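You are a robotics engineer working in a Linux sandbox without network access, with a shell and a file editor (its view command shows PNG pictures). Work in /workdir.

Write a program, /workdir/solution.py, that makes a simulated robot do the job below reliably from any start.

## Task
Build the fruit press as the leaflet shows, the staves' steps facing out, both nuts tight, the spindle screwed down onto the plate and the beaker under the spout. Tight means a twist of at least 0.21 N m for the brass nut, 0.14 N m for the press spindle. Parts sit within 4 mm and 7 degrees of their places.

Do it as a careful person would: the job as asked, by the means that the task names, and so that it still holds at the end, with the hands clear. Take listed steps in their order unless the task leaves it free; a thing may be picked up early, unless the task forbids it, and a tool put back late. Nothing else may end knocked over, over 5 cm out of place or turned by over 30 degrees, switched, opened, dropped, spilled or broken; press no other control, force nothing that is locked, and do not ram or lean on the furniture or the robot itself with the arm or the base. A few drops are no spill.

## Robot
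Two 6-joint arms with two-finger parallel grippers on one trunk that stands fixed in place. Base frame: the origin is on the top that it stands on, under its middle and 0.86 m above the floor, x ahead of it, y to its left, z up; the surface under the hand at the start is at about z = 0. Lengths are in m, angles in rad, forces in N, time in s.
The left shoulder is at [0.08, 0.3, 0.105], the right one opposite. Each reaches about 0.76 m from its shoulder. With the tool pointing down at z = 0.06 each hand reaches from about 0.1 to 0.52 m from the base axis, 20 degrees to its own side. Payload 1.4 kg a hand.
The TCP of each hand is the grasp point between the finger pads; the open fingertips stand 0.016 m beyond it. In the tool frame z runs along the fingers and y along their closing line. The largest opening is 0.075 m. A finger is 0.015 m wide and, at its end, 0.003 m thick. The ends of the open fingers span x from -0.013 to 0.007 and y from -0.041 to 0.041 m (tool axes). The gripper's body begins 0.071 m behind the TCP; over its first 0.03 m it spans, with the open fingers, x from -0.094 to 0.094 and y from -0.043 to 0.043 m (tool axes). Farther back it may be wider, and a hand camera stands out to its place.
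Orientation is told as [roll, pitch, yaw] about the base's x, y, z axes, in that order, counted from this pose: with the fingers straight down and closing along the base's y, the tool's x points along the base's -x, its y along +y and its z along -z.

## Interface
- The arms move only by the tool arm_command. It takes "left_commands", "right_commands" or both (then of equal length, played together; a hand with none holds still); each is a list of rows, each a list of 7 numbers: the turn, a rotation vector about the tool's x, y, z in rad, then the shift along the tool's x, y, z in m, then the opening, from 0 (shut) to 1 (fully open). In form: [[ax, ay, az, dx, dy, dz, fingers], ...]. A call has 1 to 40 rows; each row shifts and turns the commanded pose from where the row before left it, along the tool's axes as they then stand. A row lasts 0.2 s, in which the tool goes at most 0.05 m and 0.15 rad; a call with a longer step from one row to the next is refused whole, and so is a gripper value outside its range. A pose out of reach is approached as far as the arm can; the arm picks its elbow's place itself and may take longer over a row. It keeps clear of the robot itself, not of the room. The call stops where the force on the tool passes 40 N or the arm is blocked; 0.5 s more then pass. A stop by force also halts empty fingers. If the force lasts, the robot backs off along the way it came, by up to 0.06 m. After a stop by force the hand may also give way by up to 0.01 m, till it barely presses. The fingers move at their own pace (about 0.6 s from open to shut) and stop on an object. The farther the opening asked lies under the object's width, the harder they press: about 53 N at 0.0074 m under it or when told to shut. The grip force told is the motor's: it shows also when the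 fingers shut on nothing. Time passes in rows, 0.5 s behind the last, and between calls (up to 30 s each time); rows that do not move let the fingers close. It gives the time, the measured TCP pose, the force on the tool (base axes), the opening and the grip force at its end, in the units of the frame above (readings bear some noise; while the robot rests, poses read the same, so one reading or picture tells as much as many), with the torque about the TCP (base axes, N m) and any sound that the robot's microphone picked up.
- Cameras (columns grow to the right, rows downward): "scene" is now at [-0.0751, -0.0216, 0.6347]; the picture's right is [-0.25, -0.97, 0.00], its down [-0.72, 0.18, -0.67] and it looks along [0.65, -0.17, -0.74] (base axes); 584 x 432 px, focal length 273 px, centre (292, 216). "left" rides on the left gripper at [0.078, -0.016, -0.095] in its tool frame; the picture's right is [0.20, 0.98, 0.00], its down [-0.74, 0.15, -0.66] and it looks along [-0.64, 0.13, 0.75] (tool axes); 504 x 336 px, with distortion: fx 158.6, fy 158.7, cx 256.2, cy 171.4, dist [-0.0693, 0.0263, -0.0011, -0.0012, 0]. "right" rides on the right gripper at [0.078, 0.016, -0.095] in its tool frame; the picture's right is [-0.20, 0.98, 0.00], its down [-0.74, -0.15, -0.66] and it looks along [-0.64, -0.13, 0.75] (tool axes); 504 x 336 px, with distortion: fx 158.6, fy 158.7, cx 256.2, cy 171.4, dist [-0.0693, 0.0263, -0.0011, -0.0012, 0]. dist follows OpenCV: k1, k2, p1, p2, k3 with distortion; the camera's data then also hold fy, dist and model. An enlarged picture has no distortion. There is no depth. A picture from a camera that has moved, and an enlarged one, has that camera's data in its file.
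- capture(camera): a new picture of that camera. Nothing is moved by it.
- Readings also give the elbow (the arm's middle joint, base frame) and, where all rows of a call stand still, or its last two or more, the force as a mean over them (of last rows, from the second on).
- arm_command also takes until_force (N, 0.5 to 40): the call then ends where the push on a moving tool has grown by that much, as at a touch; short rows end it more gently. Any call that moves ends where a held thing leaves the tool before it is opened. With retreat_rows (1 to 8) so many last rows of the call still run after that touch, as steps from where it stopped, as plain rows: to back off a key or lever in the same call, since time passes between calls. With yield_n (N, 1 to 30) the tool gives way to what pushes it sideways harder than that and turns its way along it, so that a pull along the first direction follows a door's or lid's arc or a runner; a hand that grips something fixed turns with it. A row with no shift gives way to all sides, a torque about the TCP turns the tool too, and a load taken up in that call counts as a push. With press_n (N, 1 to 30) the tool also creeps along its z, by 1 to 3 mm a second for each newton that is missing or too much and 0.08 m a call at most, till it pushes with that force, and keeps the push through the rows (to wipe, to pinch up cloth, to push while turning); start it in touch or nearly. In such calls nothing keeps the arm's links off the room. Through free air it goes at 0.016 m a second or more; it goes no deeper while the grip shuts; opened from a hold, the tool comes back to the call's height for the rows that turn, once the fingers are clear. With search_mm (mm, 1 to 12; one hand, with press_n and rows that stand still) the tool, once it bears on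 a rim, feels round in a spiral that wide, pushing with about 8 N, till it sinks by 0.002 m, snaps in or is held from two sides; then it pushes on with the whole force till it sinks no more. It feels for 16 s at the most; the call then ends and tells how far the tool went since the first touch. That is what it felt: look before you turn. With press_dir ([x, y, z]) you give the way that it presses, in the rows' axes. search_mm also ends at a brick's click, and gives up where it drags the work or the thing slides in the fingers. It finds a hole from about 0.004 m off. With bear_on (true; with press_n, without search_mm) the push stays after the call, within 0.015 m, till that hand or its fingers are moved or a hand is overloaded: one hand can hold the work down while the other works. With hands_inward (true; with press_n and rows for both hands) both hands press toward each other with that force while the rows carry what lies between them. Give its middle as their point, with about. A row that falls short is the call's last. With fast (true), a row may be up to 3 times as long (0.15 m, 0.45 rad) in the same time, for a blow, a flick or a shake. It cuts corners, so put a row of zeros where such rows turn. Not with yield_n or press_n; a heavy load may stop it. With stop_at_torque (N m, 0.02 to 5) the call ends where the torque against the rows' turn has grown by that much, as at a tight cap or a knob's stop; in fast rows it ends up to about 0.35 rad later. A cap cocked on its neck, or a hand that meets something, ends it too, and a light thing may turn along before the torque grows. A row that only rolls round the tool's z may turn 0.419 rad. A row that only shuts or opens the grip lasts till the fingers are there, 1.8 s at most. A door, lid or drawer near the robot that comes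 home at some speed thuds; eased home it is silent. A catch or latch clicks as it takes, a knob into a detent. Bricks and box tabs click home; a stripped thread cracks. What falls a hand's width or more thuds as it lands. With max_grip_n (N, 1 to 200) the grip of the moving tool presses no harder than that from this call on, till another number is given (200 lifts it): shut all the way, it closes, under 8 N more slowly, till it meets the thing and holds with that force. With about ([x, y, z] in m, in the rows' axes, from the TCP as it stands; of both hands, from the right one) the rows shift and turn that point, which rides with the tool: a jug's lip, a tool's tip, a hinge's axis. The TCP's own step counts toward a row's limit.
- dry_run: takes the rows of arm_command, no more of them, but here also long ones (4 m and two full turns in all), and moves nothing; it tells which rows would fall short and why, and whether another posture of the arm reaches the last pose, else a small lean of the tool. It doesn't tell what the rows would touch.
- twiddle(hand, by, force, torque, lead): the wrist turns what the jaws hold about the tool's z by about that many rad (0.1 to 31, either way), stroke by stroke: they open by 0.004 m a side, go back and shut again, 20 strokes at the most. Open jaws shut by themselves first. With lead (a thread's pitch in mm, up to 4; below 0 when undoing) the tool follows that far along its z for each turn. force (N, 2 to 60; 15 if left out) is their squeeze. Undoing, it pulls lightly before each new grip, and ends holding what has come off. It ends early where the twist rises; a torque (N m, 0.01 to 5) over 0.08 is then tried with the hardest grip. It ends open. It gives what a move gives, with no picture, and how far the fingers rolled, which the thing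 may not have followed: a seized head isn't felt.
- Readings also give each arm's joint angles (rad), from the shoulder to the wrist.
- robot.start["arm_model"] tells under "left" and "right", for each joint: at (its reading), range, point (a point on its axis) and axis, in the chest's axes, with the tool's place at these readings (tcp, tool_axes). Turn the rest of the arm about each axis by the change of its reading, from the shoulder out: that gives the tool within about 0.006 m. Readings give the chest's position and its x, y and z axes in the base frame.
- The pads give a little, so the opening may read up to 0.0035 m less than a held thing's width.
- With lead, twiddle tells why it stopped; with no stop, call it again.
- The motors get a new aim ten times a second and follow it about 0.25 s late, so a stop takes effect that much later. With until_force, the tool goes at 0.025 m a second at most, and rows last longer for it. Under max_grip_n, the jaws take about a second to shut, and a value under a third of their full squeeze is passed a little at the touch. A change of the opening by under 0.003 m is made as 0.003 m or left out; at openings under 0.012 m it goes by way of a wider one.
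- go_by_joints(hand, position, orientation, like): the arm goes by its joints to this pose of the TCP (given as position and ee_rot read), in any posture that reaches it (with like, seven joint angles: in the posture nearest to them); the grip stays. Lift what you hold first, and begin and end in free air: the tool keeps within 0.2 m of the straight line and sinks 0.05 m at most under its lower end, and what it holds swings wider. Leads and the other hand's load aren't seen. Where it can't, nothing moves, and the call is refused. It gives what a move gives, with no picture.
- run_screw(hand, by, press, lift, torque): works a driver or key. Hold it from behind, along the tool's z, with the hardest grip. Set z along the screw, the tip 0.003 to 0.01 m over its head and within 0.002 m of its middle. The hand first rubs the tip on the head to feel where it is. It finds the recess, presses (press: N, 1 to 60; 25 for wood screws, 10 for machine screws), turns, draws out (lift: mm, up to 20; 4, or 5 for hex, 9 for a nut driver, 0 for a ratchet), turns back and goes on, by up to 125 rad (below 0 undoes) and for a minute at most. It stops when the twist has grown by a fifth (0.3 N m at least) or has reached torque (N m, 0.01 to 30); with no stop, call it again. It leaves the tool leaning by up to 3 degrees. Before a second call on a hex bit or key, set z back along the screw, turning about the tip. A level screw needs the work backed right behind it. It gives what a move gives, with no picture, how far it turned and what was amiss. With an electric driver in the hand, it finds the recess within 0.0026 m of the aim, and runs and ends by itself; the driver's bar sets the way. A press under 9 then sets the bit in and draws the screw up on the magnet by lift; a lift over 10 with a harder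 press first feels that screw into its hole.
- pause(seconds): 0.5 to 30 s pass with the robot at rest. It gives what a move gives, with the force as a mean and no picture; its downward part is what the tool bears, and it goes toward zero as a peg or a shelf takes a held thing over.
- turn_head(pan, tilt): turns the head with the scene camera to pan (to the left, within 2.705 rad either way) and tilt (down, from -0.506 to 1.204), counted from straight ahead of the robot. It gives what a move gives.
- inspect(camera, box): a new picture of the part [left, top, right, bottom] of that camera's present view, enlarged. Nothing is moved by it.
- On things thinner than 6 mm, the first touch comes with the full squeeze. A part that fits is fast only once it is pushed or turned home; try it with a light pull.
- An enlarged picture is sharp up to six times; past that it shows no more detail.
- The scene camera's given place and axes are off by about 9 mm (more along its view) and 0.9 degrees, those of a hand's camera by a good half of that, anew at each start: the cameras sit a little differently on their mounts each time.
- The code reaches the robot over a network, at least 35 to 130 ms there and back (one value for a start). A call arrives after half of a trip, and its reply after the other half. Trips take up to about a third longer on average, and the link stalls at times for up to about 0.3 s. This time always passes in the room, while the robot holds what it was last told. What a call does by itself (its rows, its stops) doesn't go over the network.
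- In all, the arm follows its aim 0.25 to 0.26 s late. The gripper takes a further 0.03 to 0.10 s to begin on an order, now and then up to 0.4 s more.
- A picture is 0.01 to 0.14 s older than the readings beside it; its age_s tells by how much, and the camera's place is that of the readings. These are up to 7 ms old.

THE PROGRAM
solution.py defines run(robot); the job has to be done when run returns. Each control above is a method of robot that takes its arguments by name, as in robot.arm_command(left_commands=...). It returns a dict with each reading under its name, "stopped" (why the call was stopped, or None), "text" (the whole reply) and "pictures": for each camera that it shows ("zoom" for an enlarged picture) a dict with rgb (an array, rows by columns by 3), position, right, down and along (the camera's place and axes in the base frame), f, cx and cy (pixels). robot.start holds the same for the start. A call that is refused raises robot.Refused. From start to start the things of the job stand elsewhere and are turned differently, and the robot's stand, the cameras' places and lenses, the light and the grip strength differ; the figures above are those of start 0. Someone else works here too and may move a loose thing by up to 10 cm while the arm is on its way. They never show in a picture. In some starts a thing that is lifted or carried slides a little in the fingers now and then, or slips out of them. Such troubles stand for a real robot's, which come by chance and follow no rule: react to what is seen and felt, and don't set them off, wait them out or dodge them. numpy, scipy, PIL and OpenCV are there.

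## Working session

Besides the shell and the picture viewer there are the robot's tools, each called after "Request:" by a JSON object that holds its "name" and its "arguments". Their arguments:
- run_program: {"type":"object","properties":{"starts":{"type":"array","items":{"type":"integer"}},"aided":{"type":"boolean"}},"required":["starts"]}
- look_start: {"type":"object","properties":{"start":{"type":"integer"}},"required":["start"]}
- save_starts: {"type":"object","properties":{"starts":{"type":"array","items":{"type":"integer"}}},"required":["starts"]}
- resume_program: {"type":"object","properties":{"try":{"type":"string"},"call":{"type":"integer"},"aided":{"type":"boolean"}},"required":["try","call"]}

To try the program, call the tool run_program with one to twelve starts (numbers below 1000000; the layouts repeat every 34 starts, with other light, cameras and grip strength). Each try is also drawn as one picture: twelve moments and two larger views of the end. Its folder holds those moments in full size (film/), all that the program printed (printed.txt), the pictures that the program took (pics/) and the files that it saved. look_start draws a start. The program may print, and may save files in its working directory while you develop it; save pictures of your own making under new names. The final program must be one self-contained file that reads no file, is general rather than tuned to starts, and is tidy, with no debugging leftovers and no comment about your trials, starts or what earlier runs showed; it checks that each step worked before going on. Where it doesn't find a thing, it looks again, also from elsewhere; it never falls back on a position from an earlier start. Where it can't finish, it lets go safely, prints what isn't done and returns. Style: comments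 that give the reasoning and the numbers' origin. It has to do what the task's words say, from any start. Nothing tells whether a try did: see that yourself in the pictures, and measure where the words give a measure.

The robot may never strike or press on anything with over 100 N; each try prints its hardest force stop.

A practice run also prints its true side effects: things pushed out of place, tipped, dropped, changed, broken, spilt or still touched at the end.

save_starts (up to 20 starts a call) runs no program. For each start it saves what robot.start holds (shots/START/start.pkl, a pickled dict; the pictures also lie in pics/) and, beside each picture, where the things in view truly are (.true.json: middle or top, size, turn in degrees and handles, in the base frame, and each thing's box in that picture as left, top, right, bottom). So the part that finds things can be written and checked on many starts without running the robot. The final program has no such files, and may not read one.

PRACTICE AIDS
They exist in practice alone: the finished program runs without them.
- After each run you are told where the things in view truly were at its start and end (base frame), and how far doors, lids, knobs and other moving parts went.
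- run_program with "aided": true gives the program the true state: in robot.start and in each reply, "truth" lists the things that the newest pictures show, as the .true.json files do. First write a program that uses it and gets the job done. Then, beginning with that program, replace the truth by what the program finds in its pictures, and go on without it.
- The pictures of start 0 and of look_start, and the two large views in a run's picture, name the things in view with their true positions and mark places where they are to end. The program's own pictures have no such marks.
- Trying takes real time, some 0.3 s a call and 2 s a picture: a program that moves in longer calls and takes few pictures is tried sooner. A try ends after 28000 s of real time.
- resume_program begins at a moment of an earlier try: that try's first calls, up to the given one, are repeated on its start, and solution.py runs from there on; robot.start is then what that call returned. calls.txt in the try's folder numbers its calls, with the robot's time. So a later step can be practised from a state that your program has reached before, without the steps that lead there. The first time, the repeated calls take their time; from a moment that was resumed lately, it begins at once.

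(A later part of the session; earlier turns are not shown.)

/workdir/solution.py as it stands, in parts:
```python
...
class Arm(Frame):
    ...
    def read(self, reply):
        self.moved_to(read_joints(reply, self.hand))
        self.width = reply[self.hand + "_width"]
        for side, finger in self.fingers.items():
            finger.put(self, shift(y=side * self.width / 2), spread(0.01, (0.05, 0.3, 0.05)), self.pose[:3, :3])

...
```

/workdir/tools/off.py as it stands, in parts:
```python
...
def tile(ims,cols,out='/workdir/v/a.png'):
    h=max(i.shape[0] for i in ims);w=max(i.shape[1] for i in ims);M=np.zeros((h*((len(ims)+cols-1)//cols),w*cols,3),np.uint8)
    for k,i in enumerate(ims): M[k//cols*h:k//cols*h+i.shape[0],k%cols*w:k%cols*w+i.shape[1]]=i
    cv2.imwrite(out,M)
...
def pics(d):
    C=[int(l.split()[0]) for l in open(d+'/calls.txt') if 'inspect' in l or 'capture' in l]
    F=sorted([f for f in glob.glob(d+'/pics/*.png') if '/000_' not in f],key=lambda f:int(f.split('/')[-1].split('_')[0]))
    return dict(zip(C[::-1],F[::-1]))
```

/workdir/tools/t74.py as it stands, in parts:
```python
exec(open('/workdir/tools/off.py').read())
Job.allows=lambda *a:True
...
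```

View /workdir/v/ends.png

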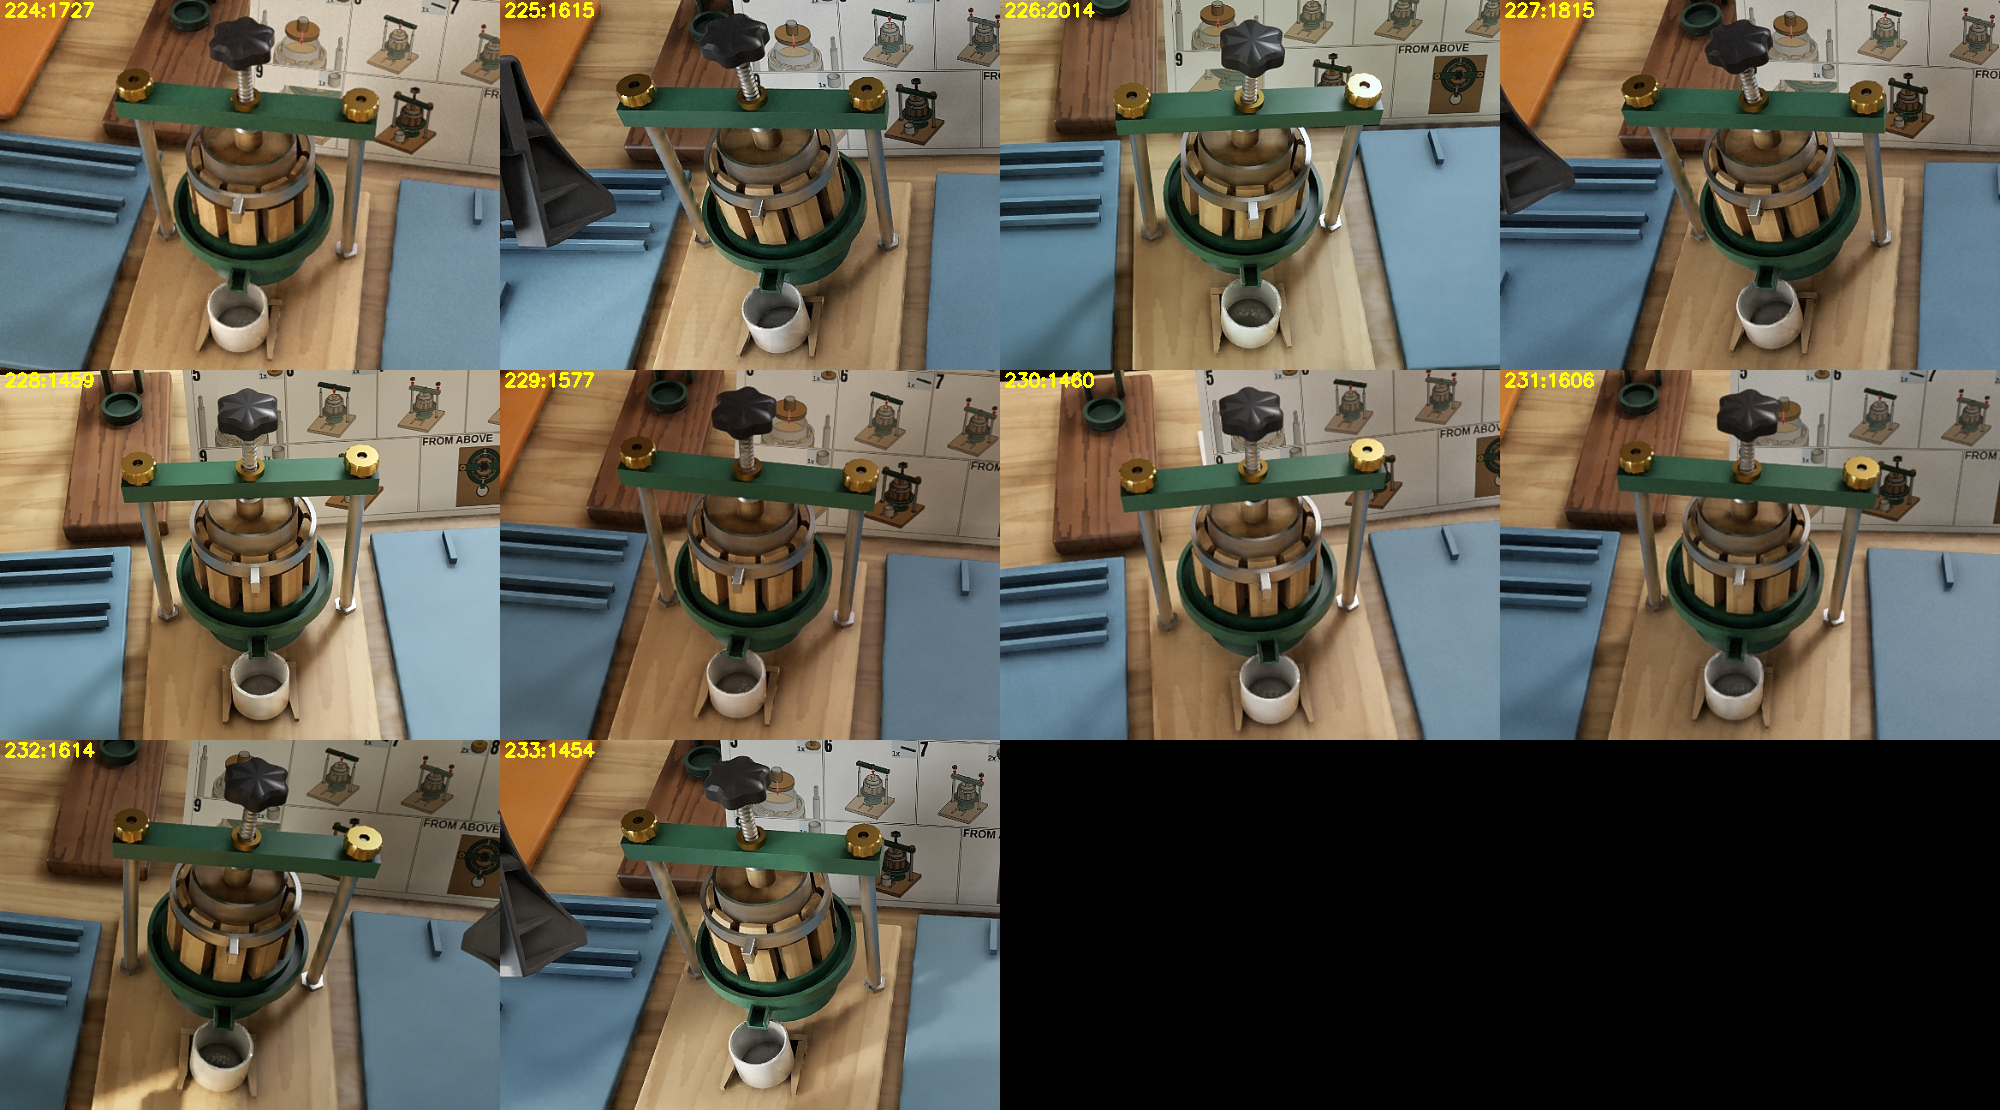

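View /workdir/v/mis0.png

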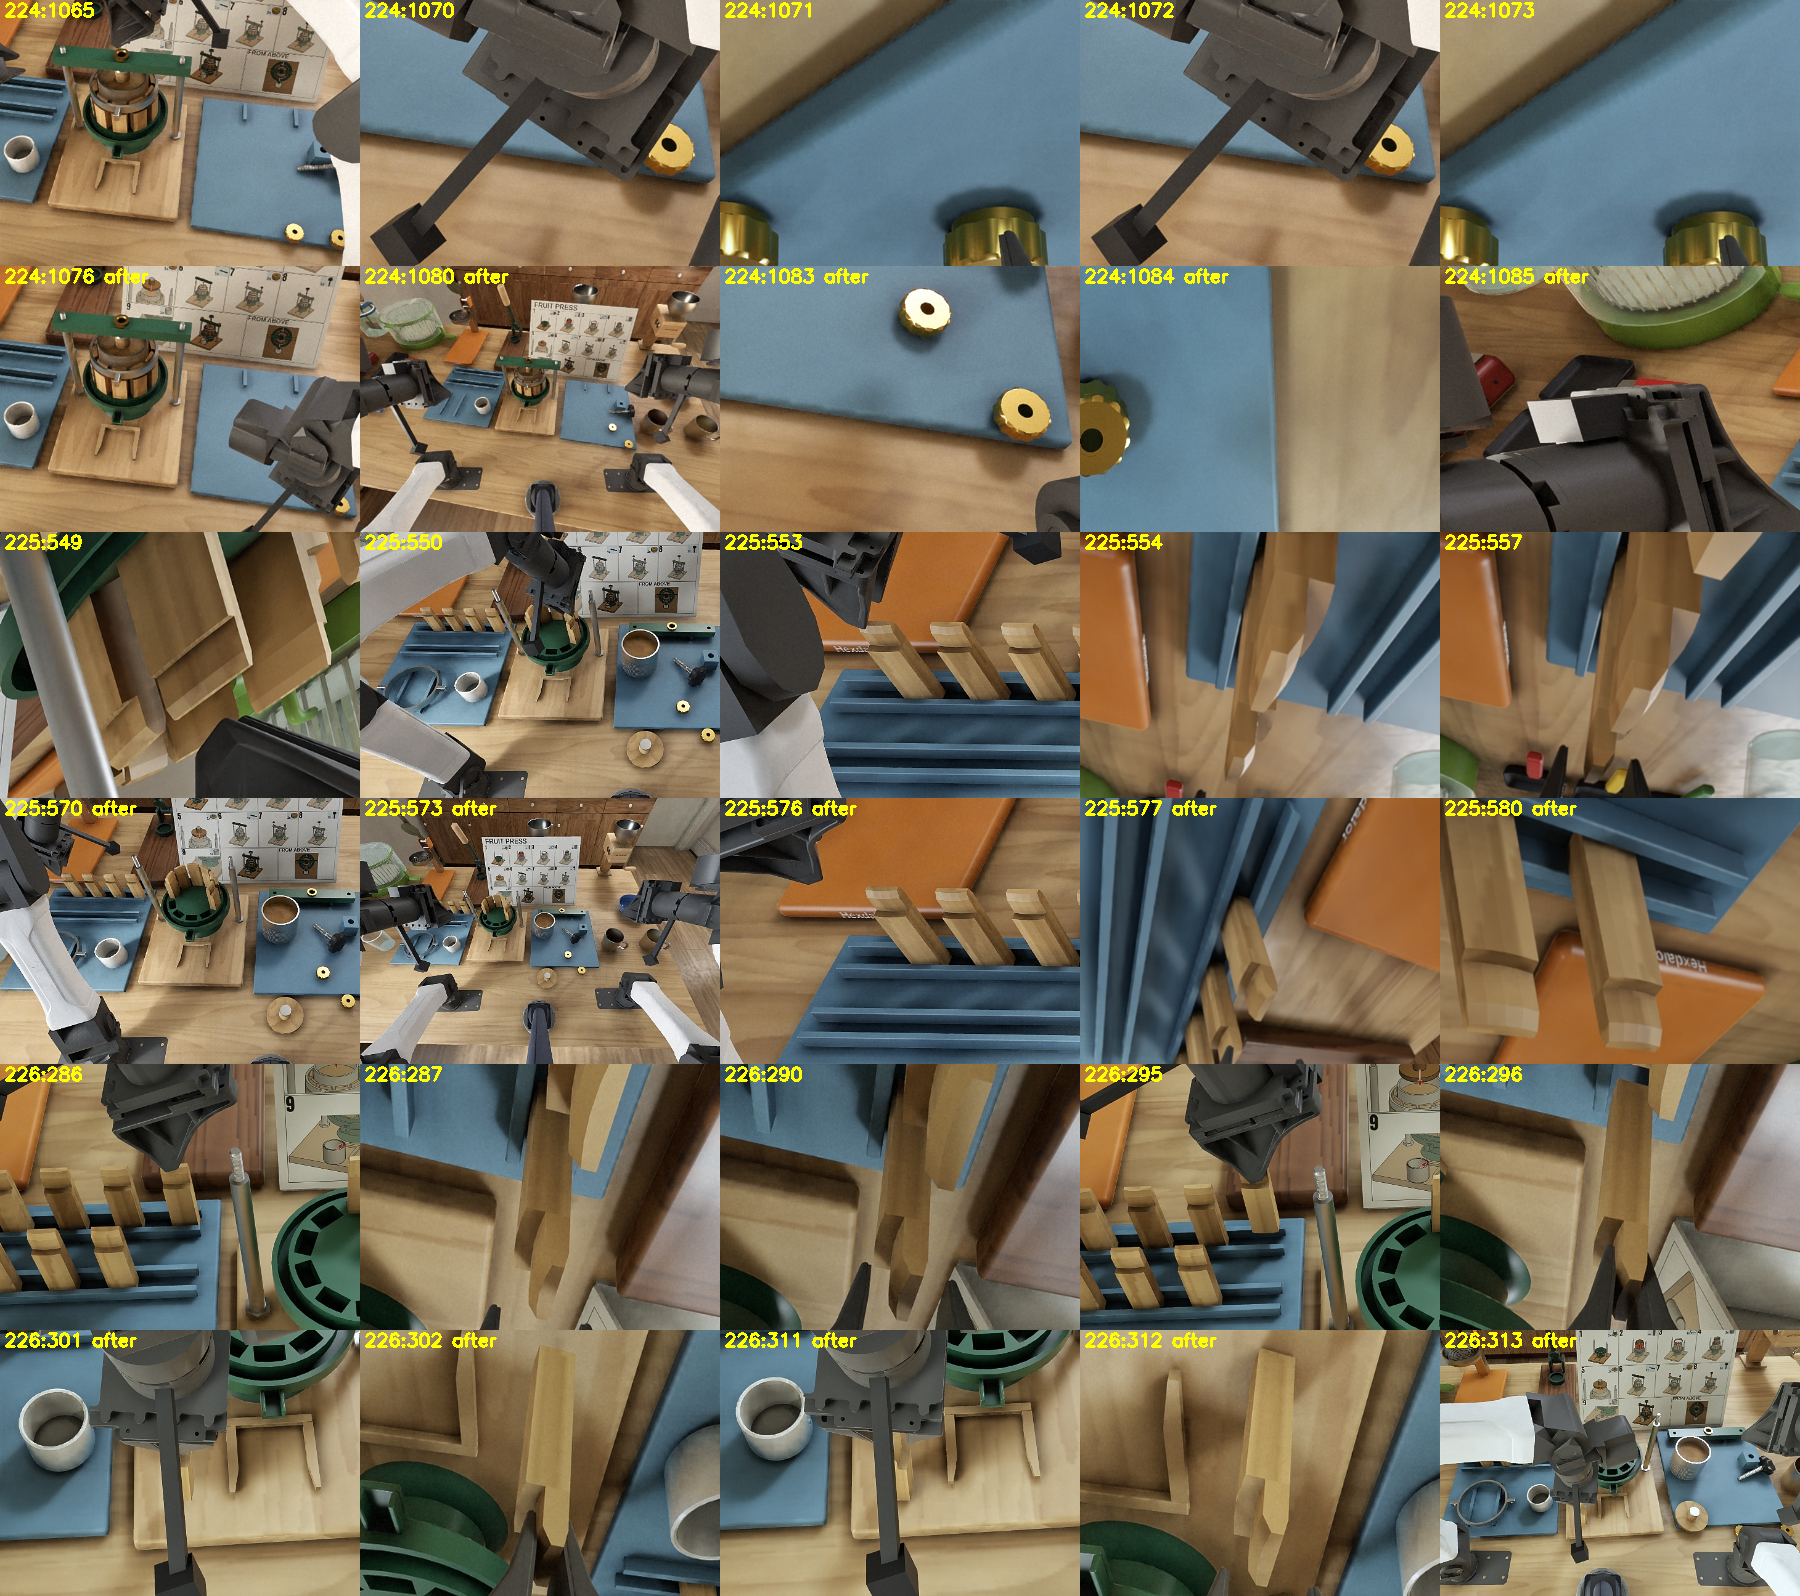

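View /workdir/v/mis1.png

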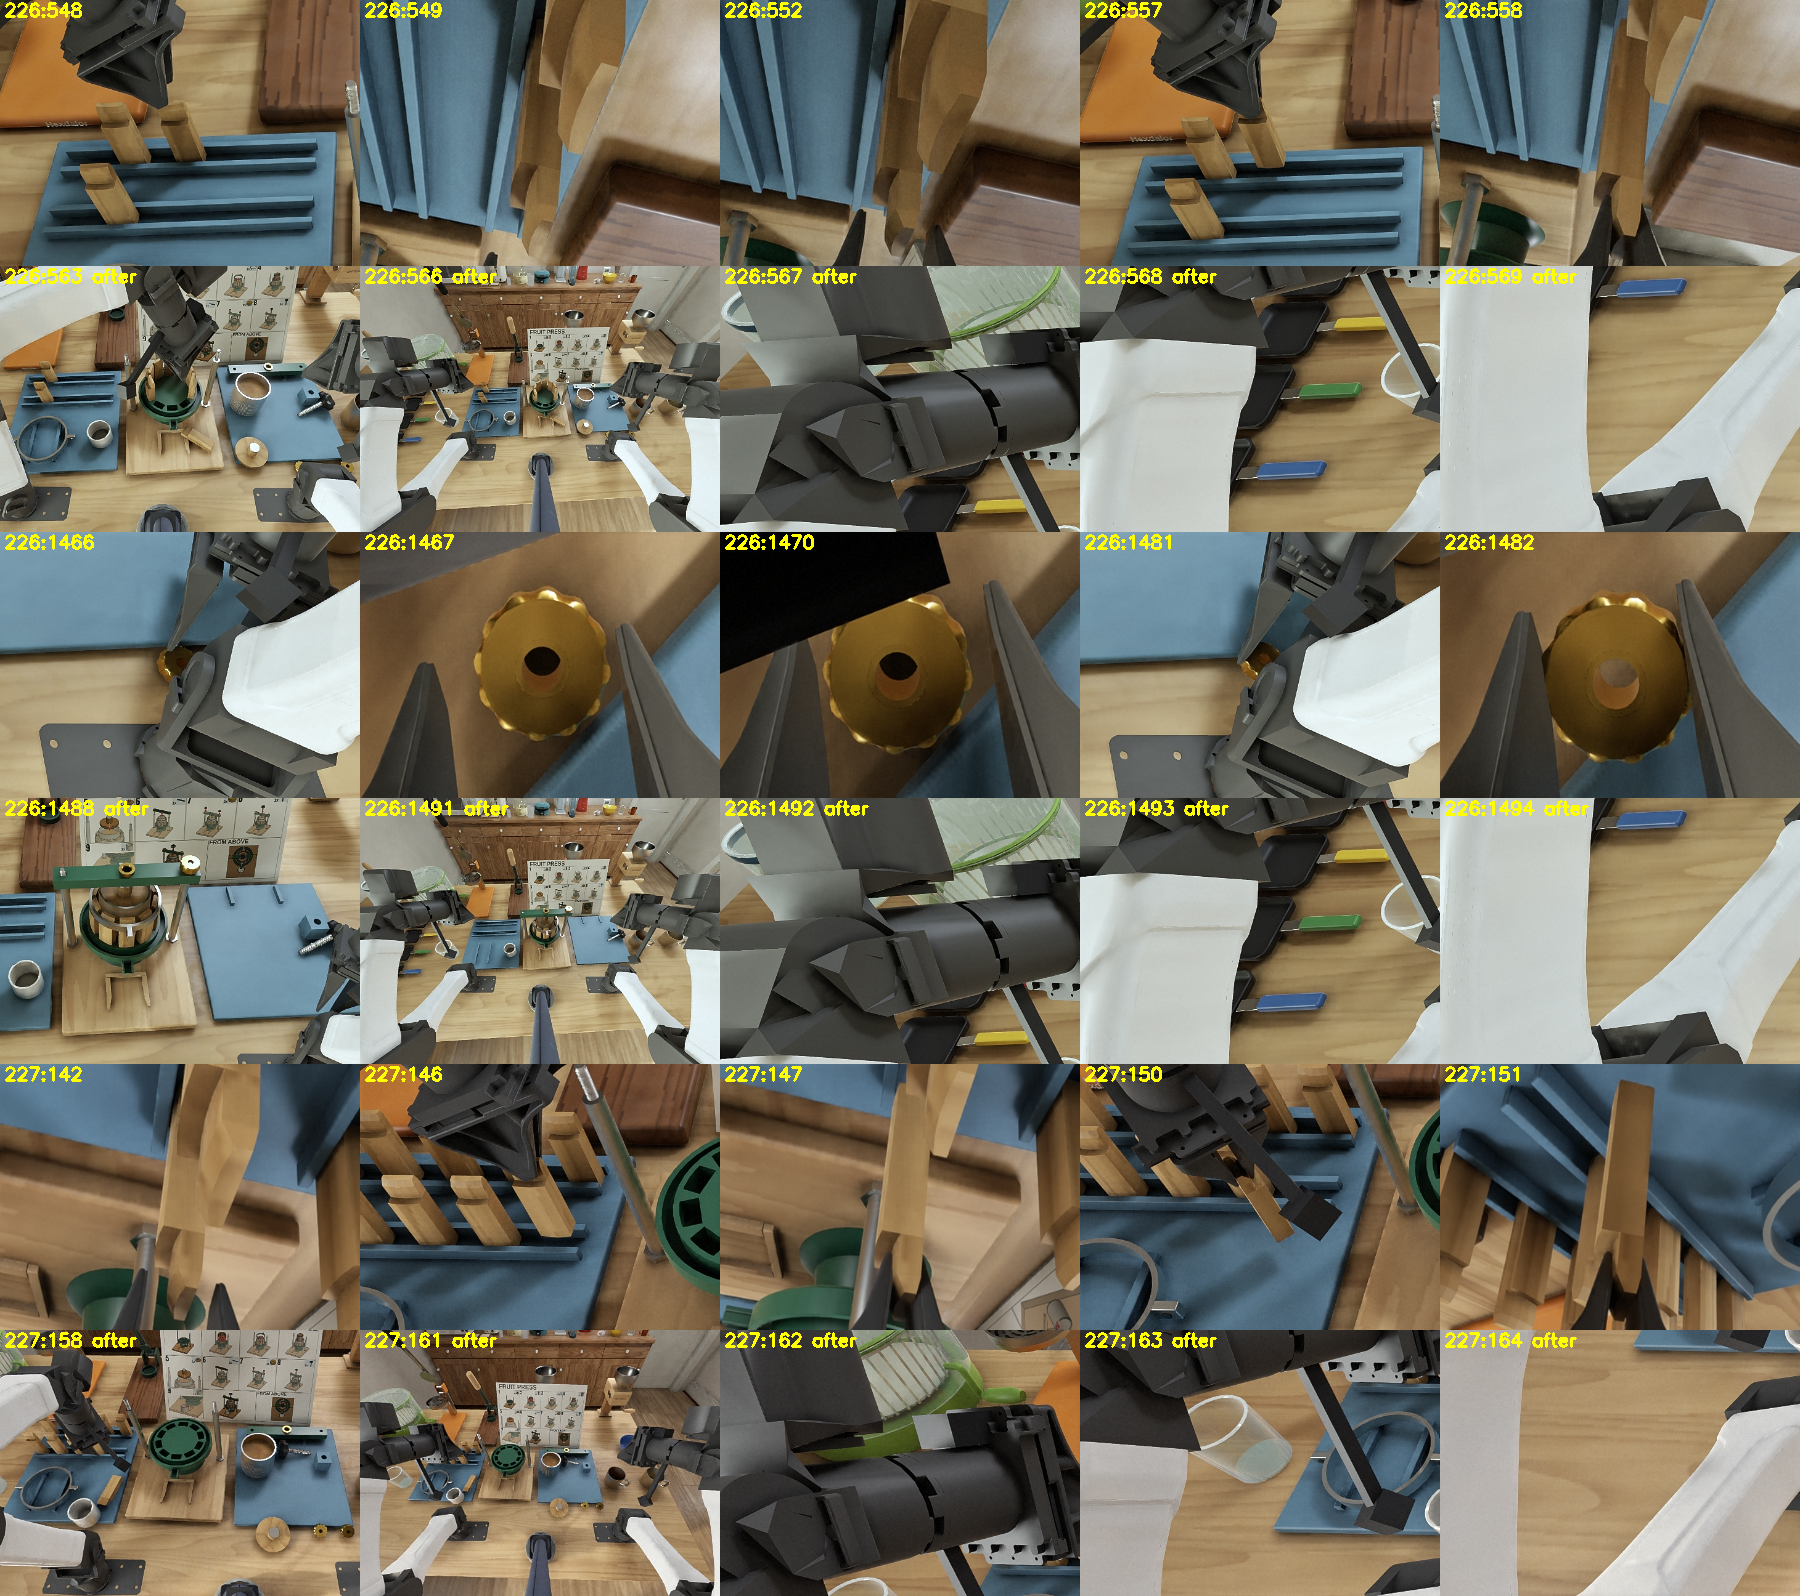

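View /workdir/v/mis2.png

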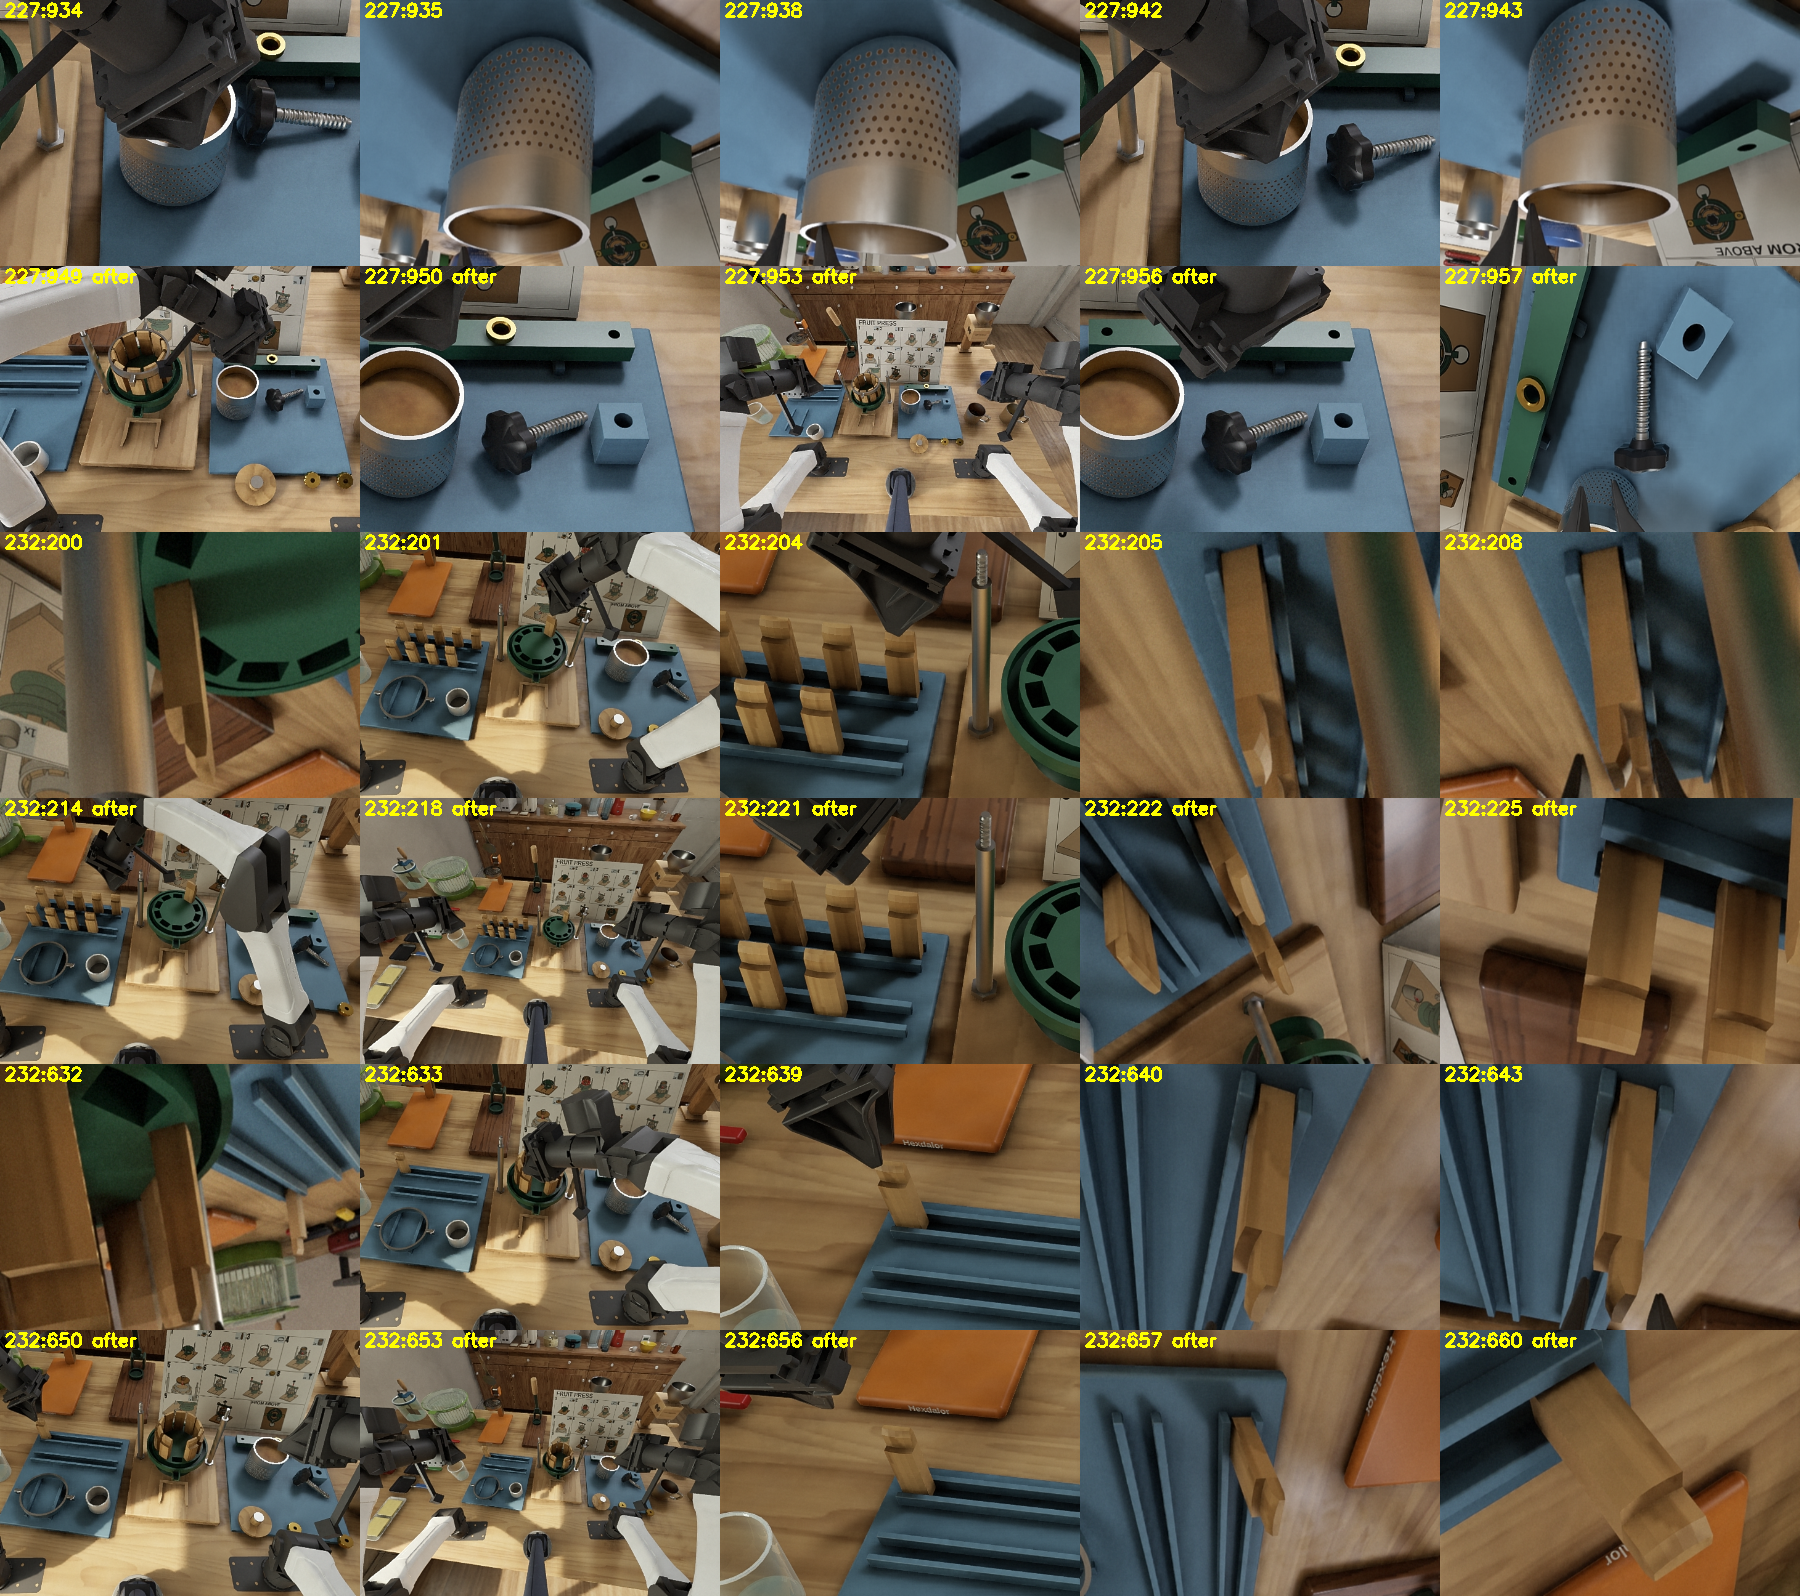

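```bash
cd /workdir; cat > /tmp/fin2.py <<'E'
exec(open('/workdir/tools/off.py').read())
def lab(f,t,s=(450,333)):
    im=cv2.resize(cv2.imread(f),s);cv2.putText(im,t,(4,16),0,.6,(0,255,255),2);return im
ims=[]
d='runs/026_start227';P=pics(d)
s=cv2.imread(d+'/pics/000_scene.png') if glob.glob(d+'/pics/000_scene.png') else cv2.imread(P[min(P)])
ims.append(cv2.resize(s,(450,333)))
L=[l.split() for l in open(d+'/calls.txt')]
def after_moves(L,a,b): return [int(L[i][0]) for i in range(1,len(L)) if a<=int(L[i][0])<=b and L[i][3]=='inspect' and L[i-1][3] not in('inspect','capture')]
for c in [931,934,942,949]+after_moves(L,961,1100)[:5]: ims.append(lab(P[c],'227:%d'%c))
d='runs/026_start226';P=pics(d);L=[l.split() for l in open(d+'/calls.txt')]
for c in [1481]+after_moves(L,1492,1700)[:9]: ims.append(lab(P[c],'226:%d'%c))
tile(ims,5,'v/a.png')
E
python /tmp/fin2.py; sed -n 938,950p runs/026_start227/calls.txt; sed -n 1478,1490p runs/026_start226/calls.txt; python -m py_compile solution.py && grep -n "open(\|pickle\|truth" solution.py
```

```text
938 849.9 s inspect
939 850.6 s arm_command
940 851.6 s arm_command
941 853.0 s arm_command
942 853.0 s inspect
943 853.1 s inspect
944 854.2 s arm_command
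945 854.9 s go_by_joints
946 857.6 s arm_command
947 858.9 s pause
948 860.0 s arm_command
949 860.1 s inspect
950 860.2 s inspect
1478 1439.6 s arm_command
1479 1440.5 s arm_command
1480 1441.9 s arm_command
1481 1441.9 s inspect
1482 1442.0 s inspect
1483 1446.1 s arm_command
1484 1447.4 s pause
1485 1448.5 s arm_command
1486 1449.5 s arm_command
1487 1450.3 s arm_command
1488 1450.3 s inspect
1489 1451.1 s arm_command
1490 1454.3 s arm_command
```

View /workdir/v/a.png

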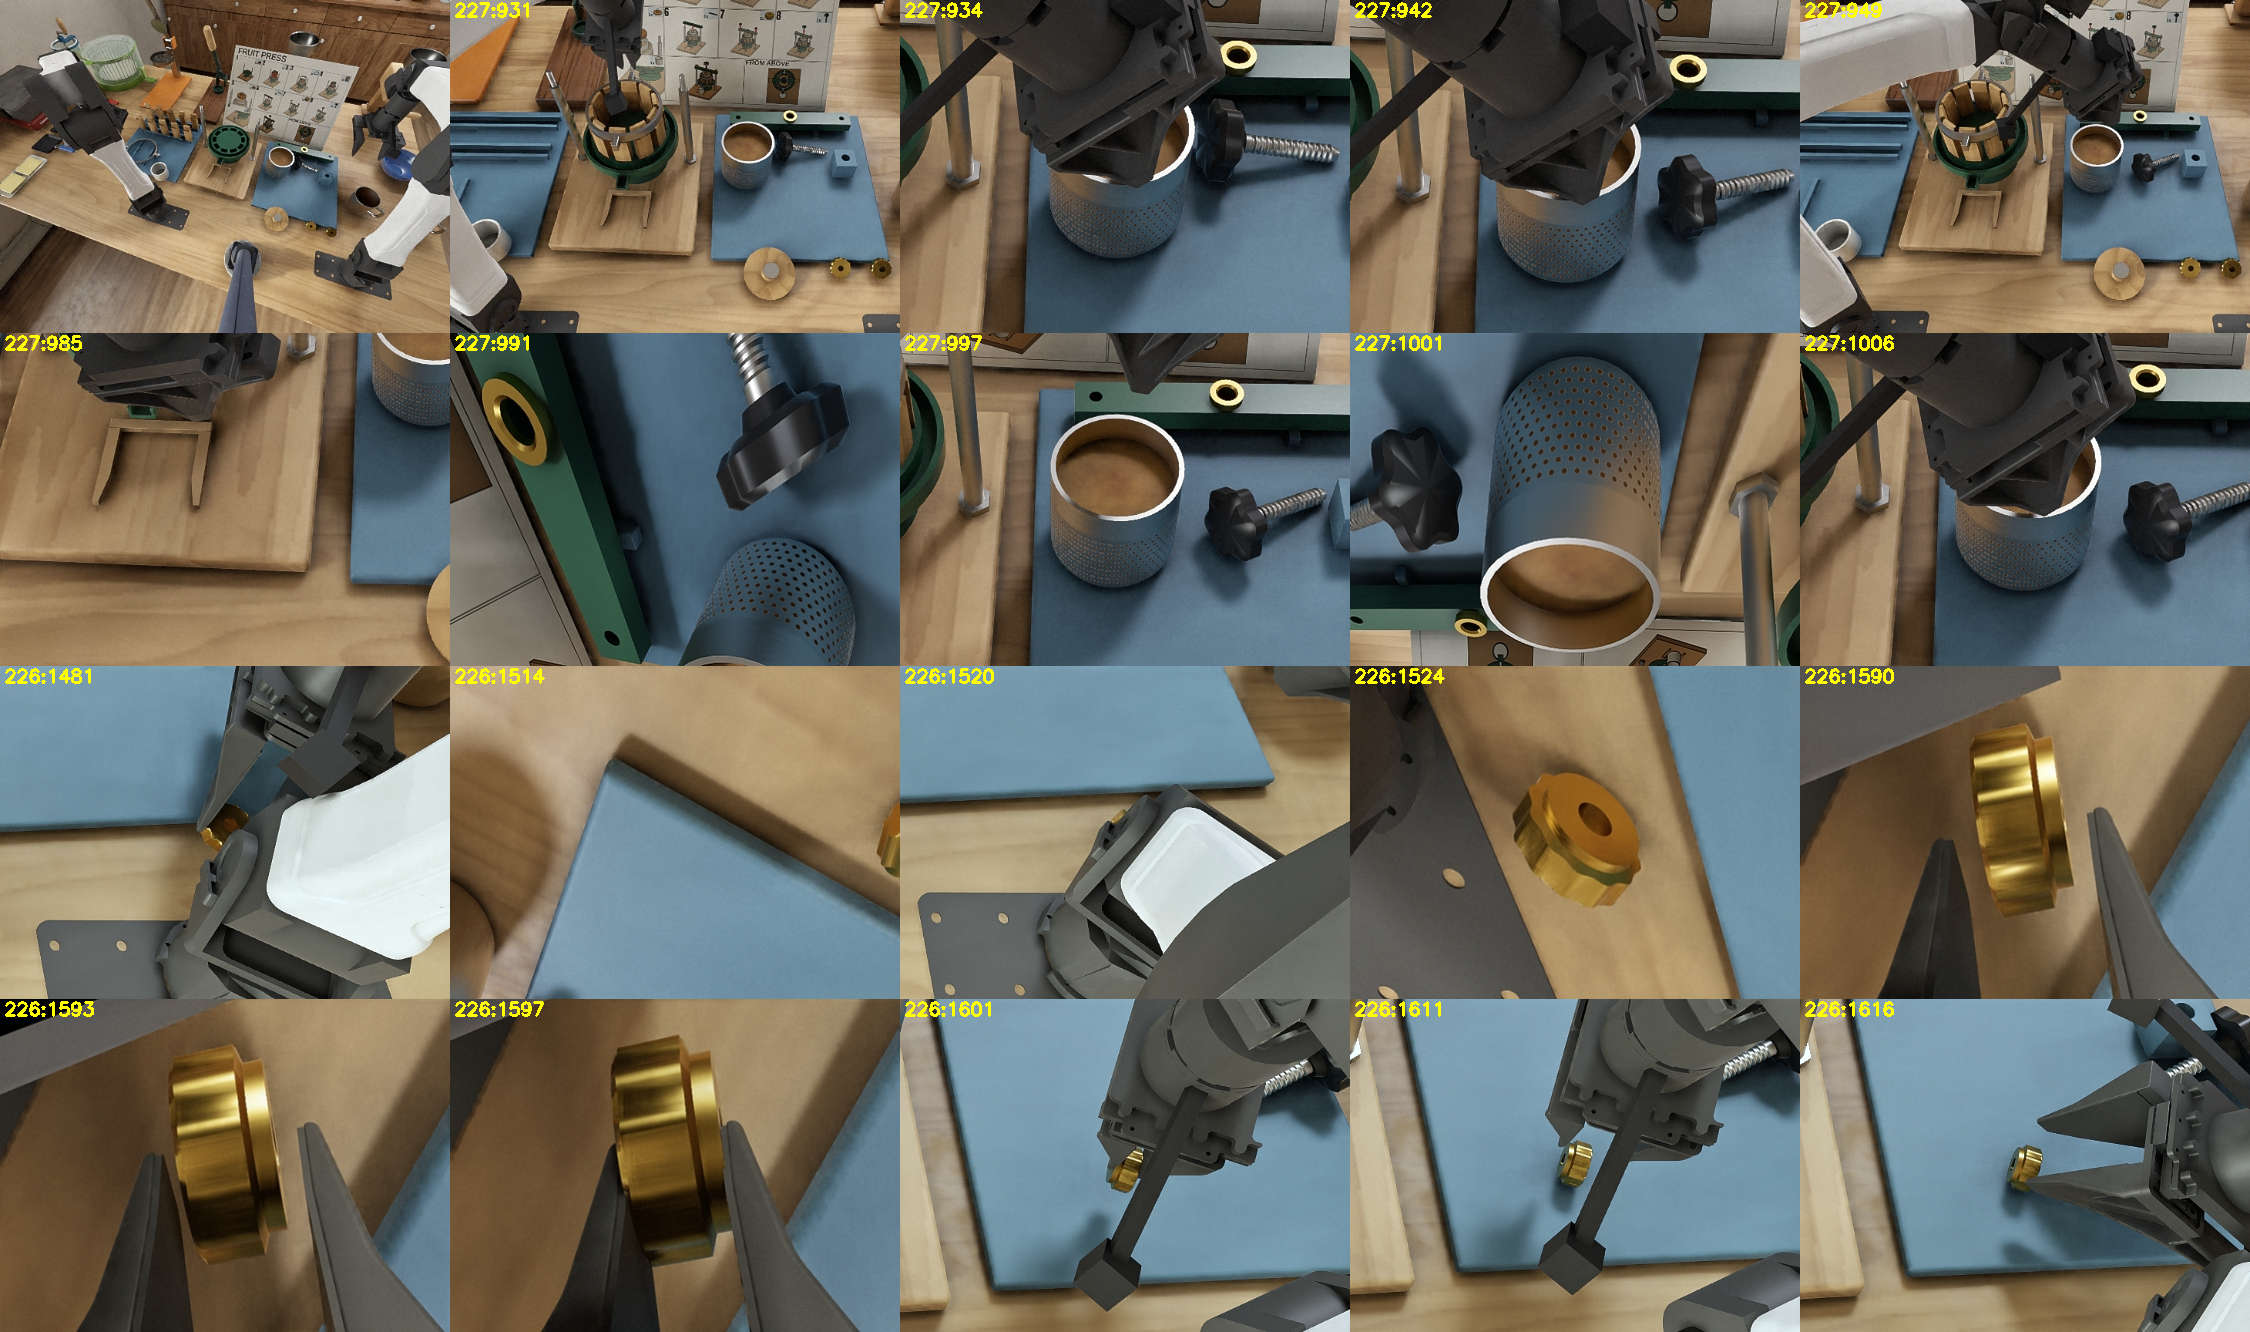

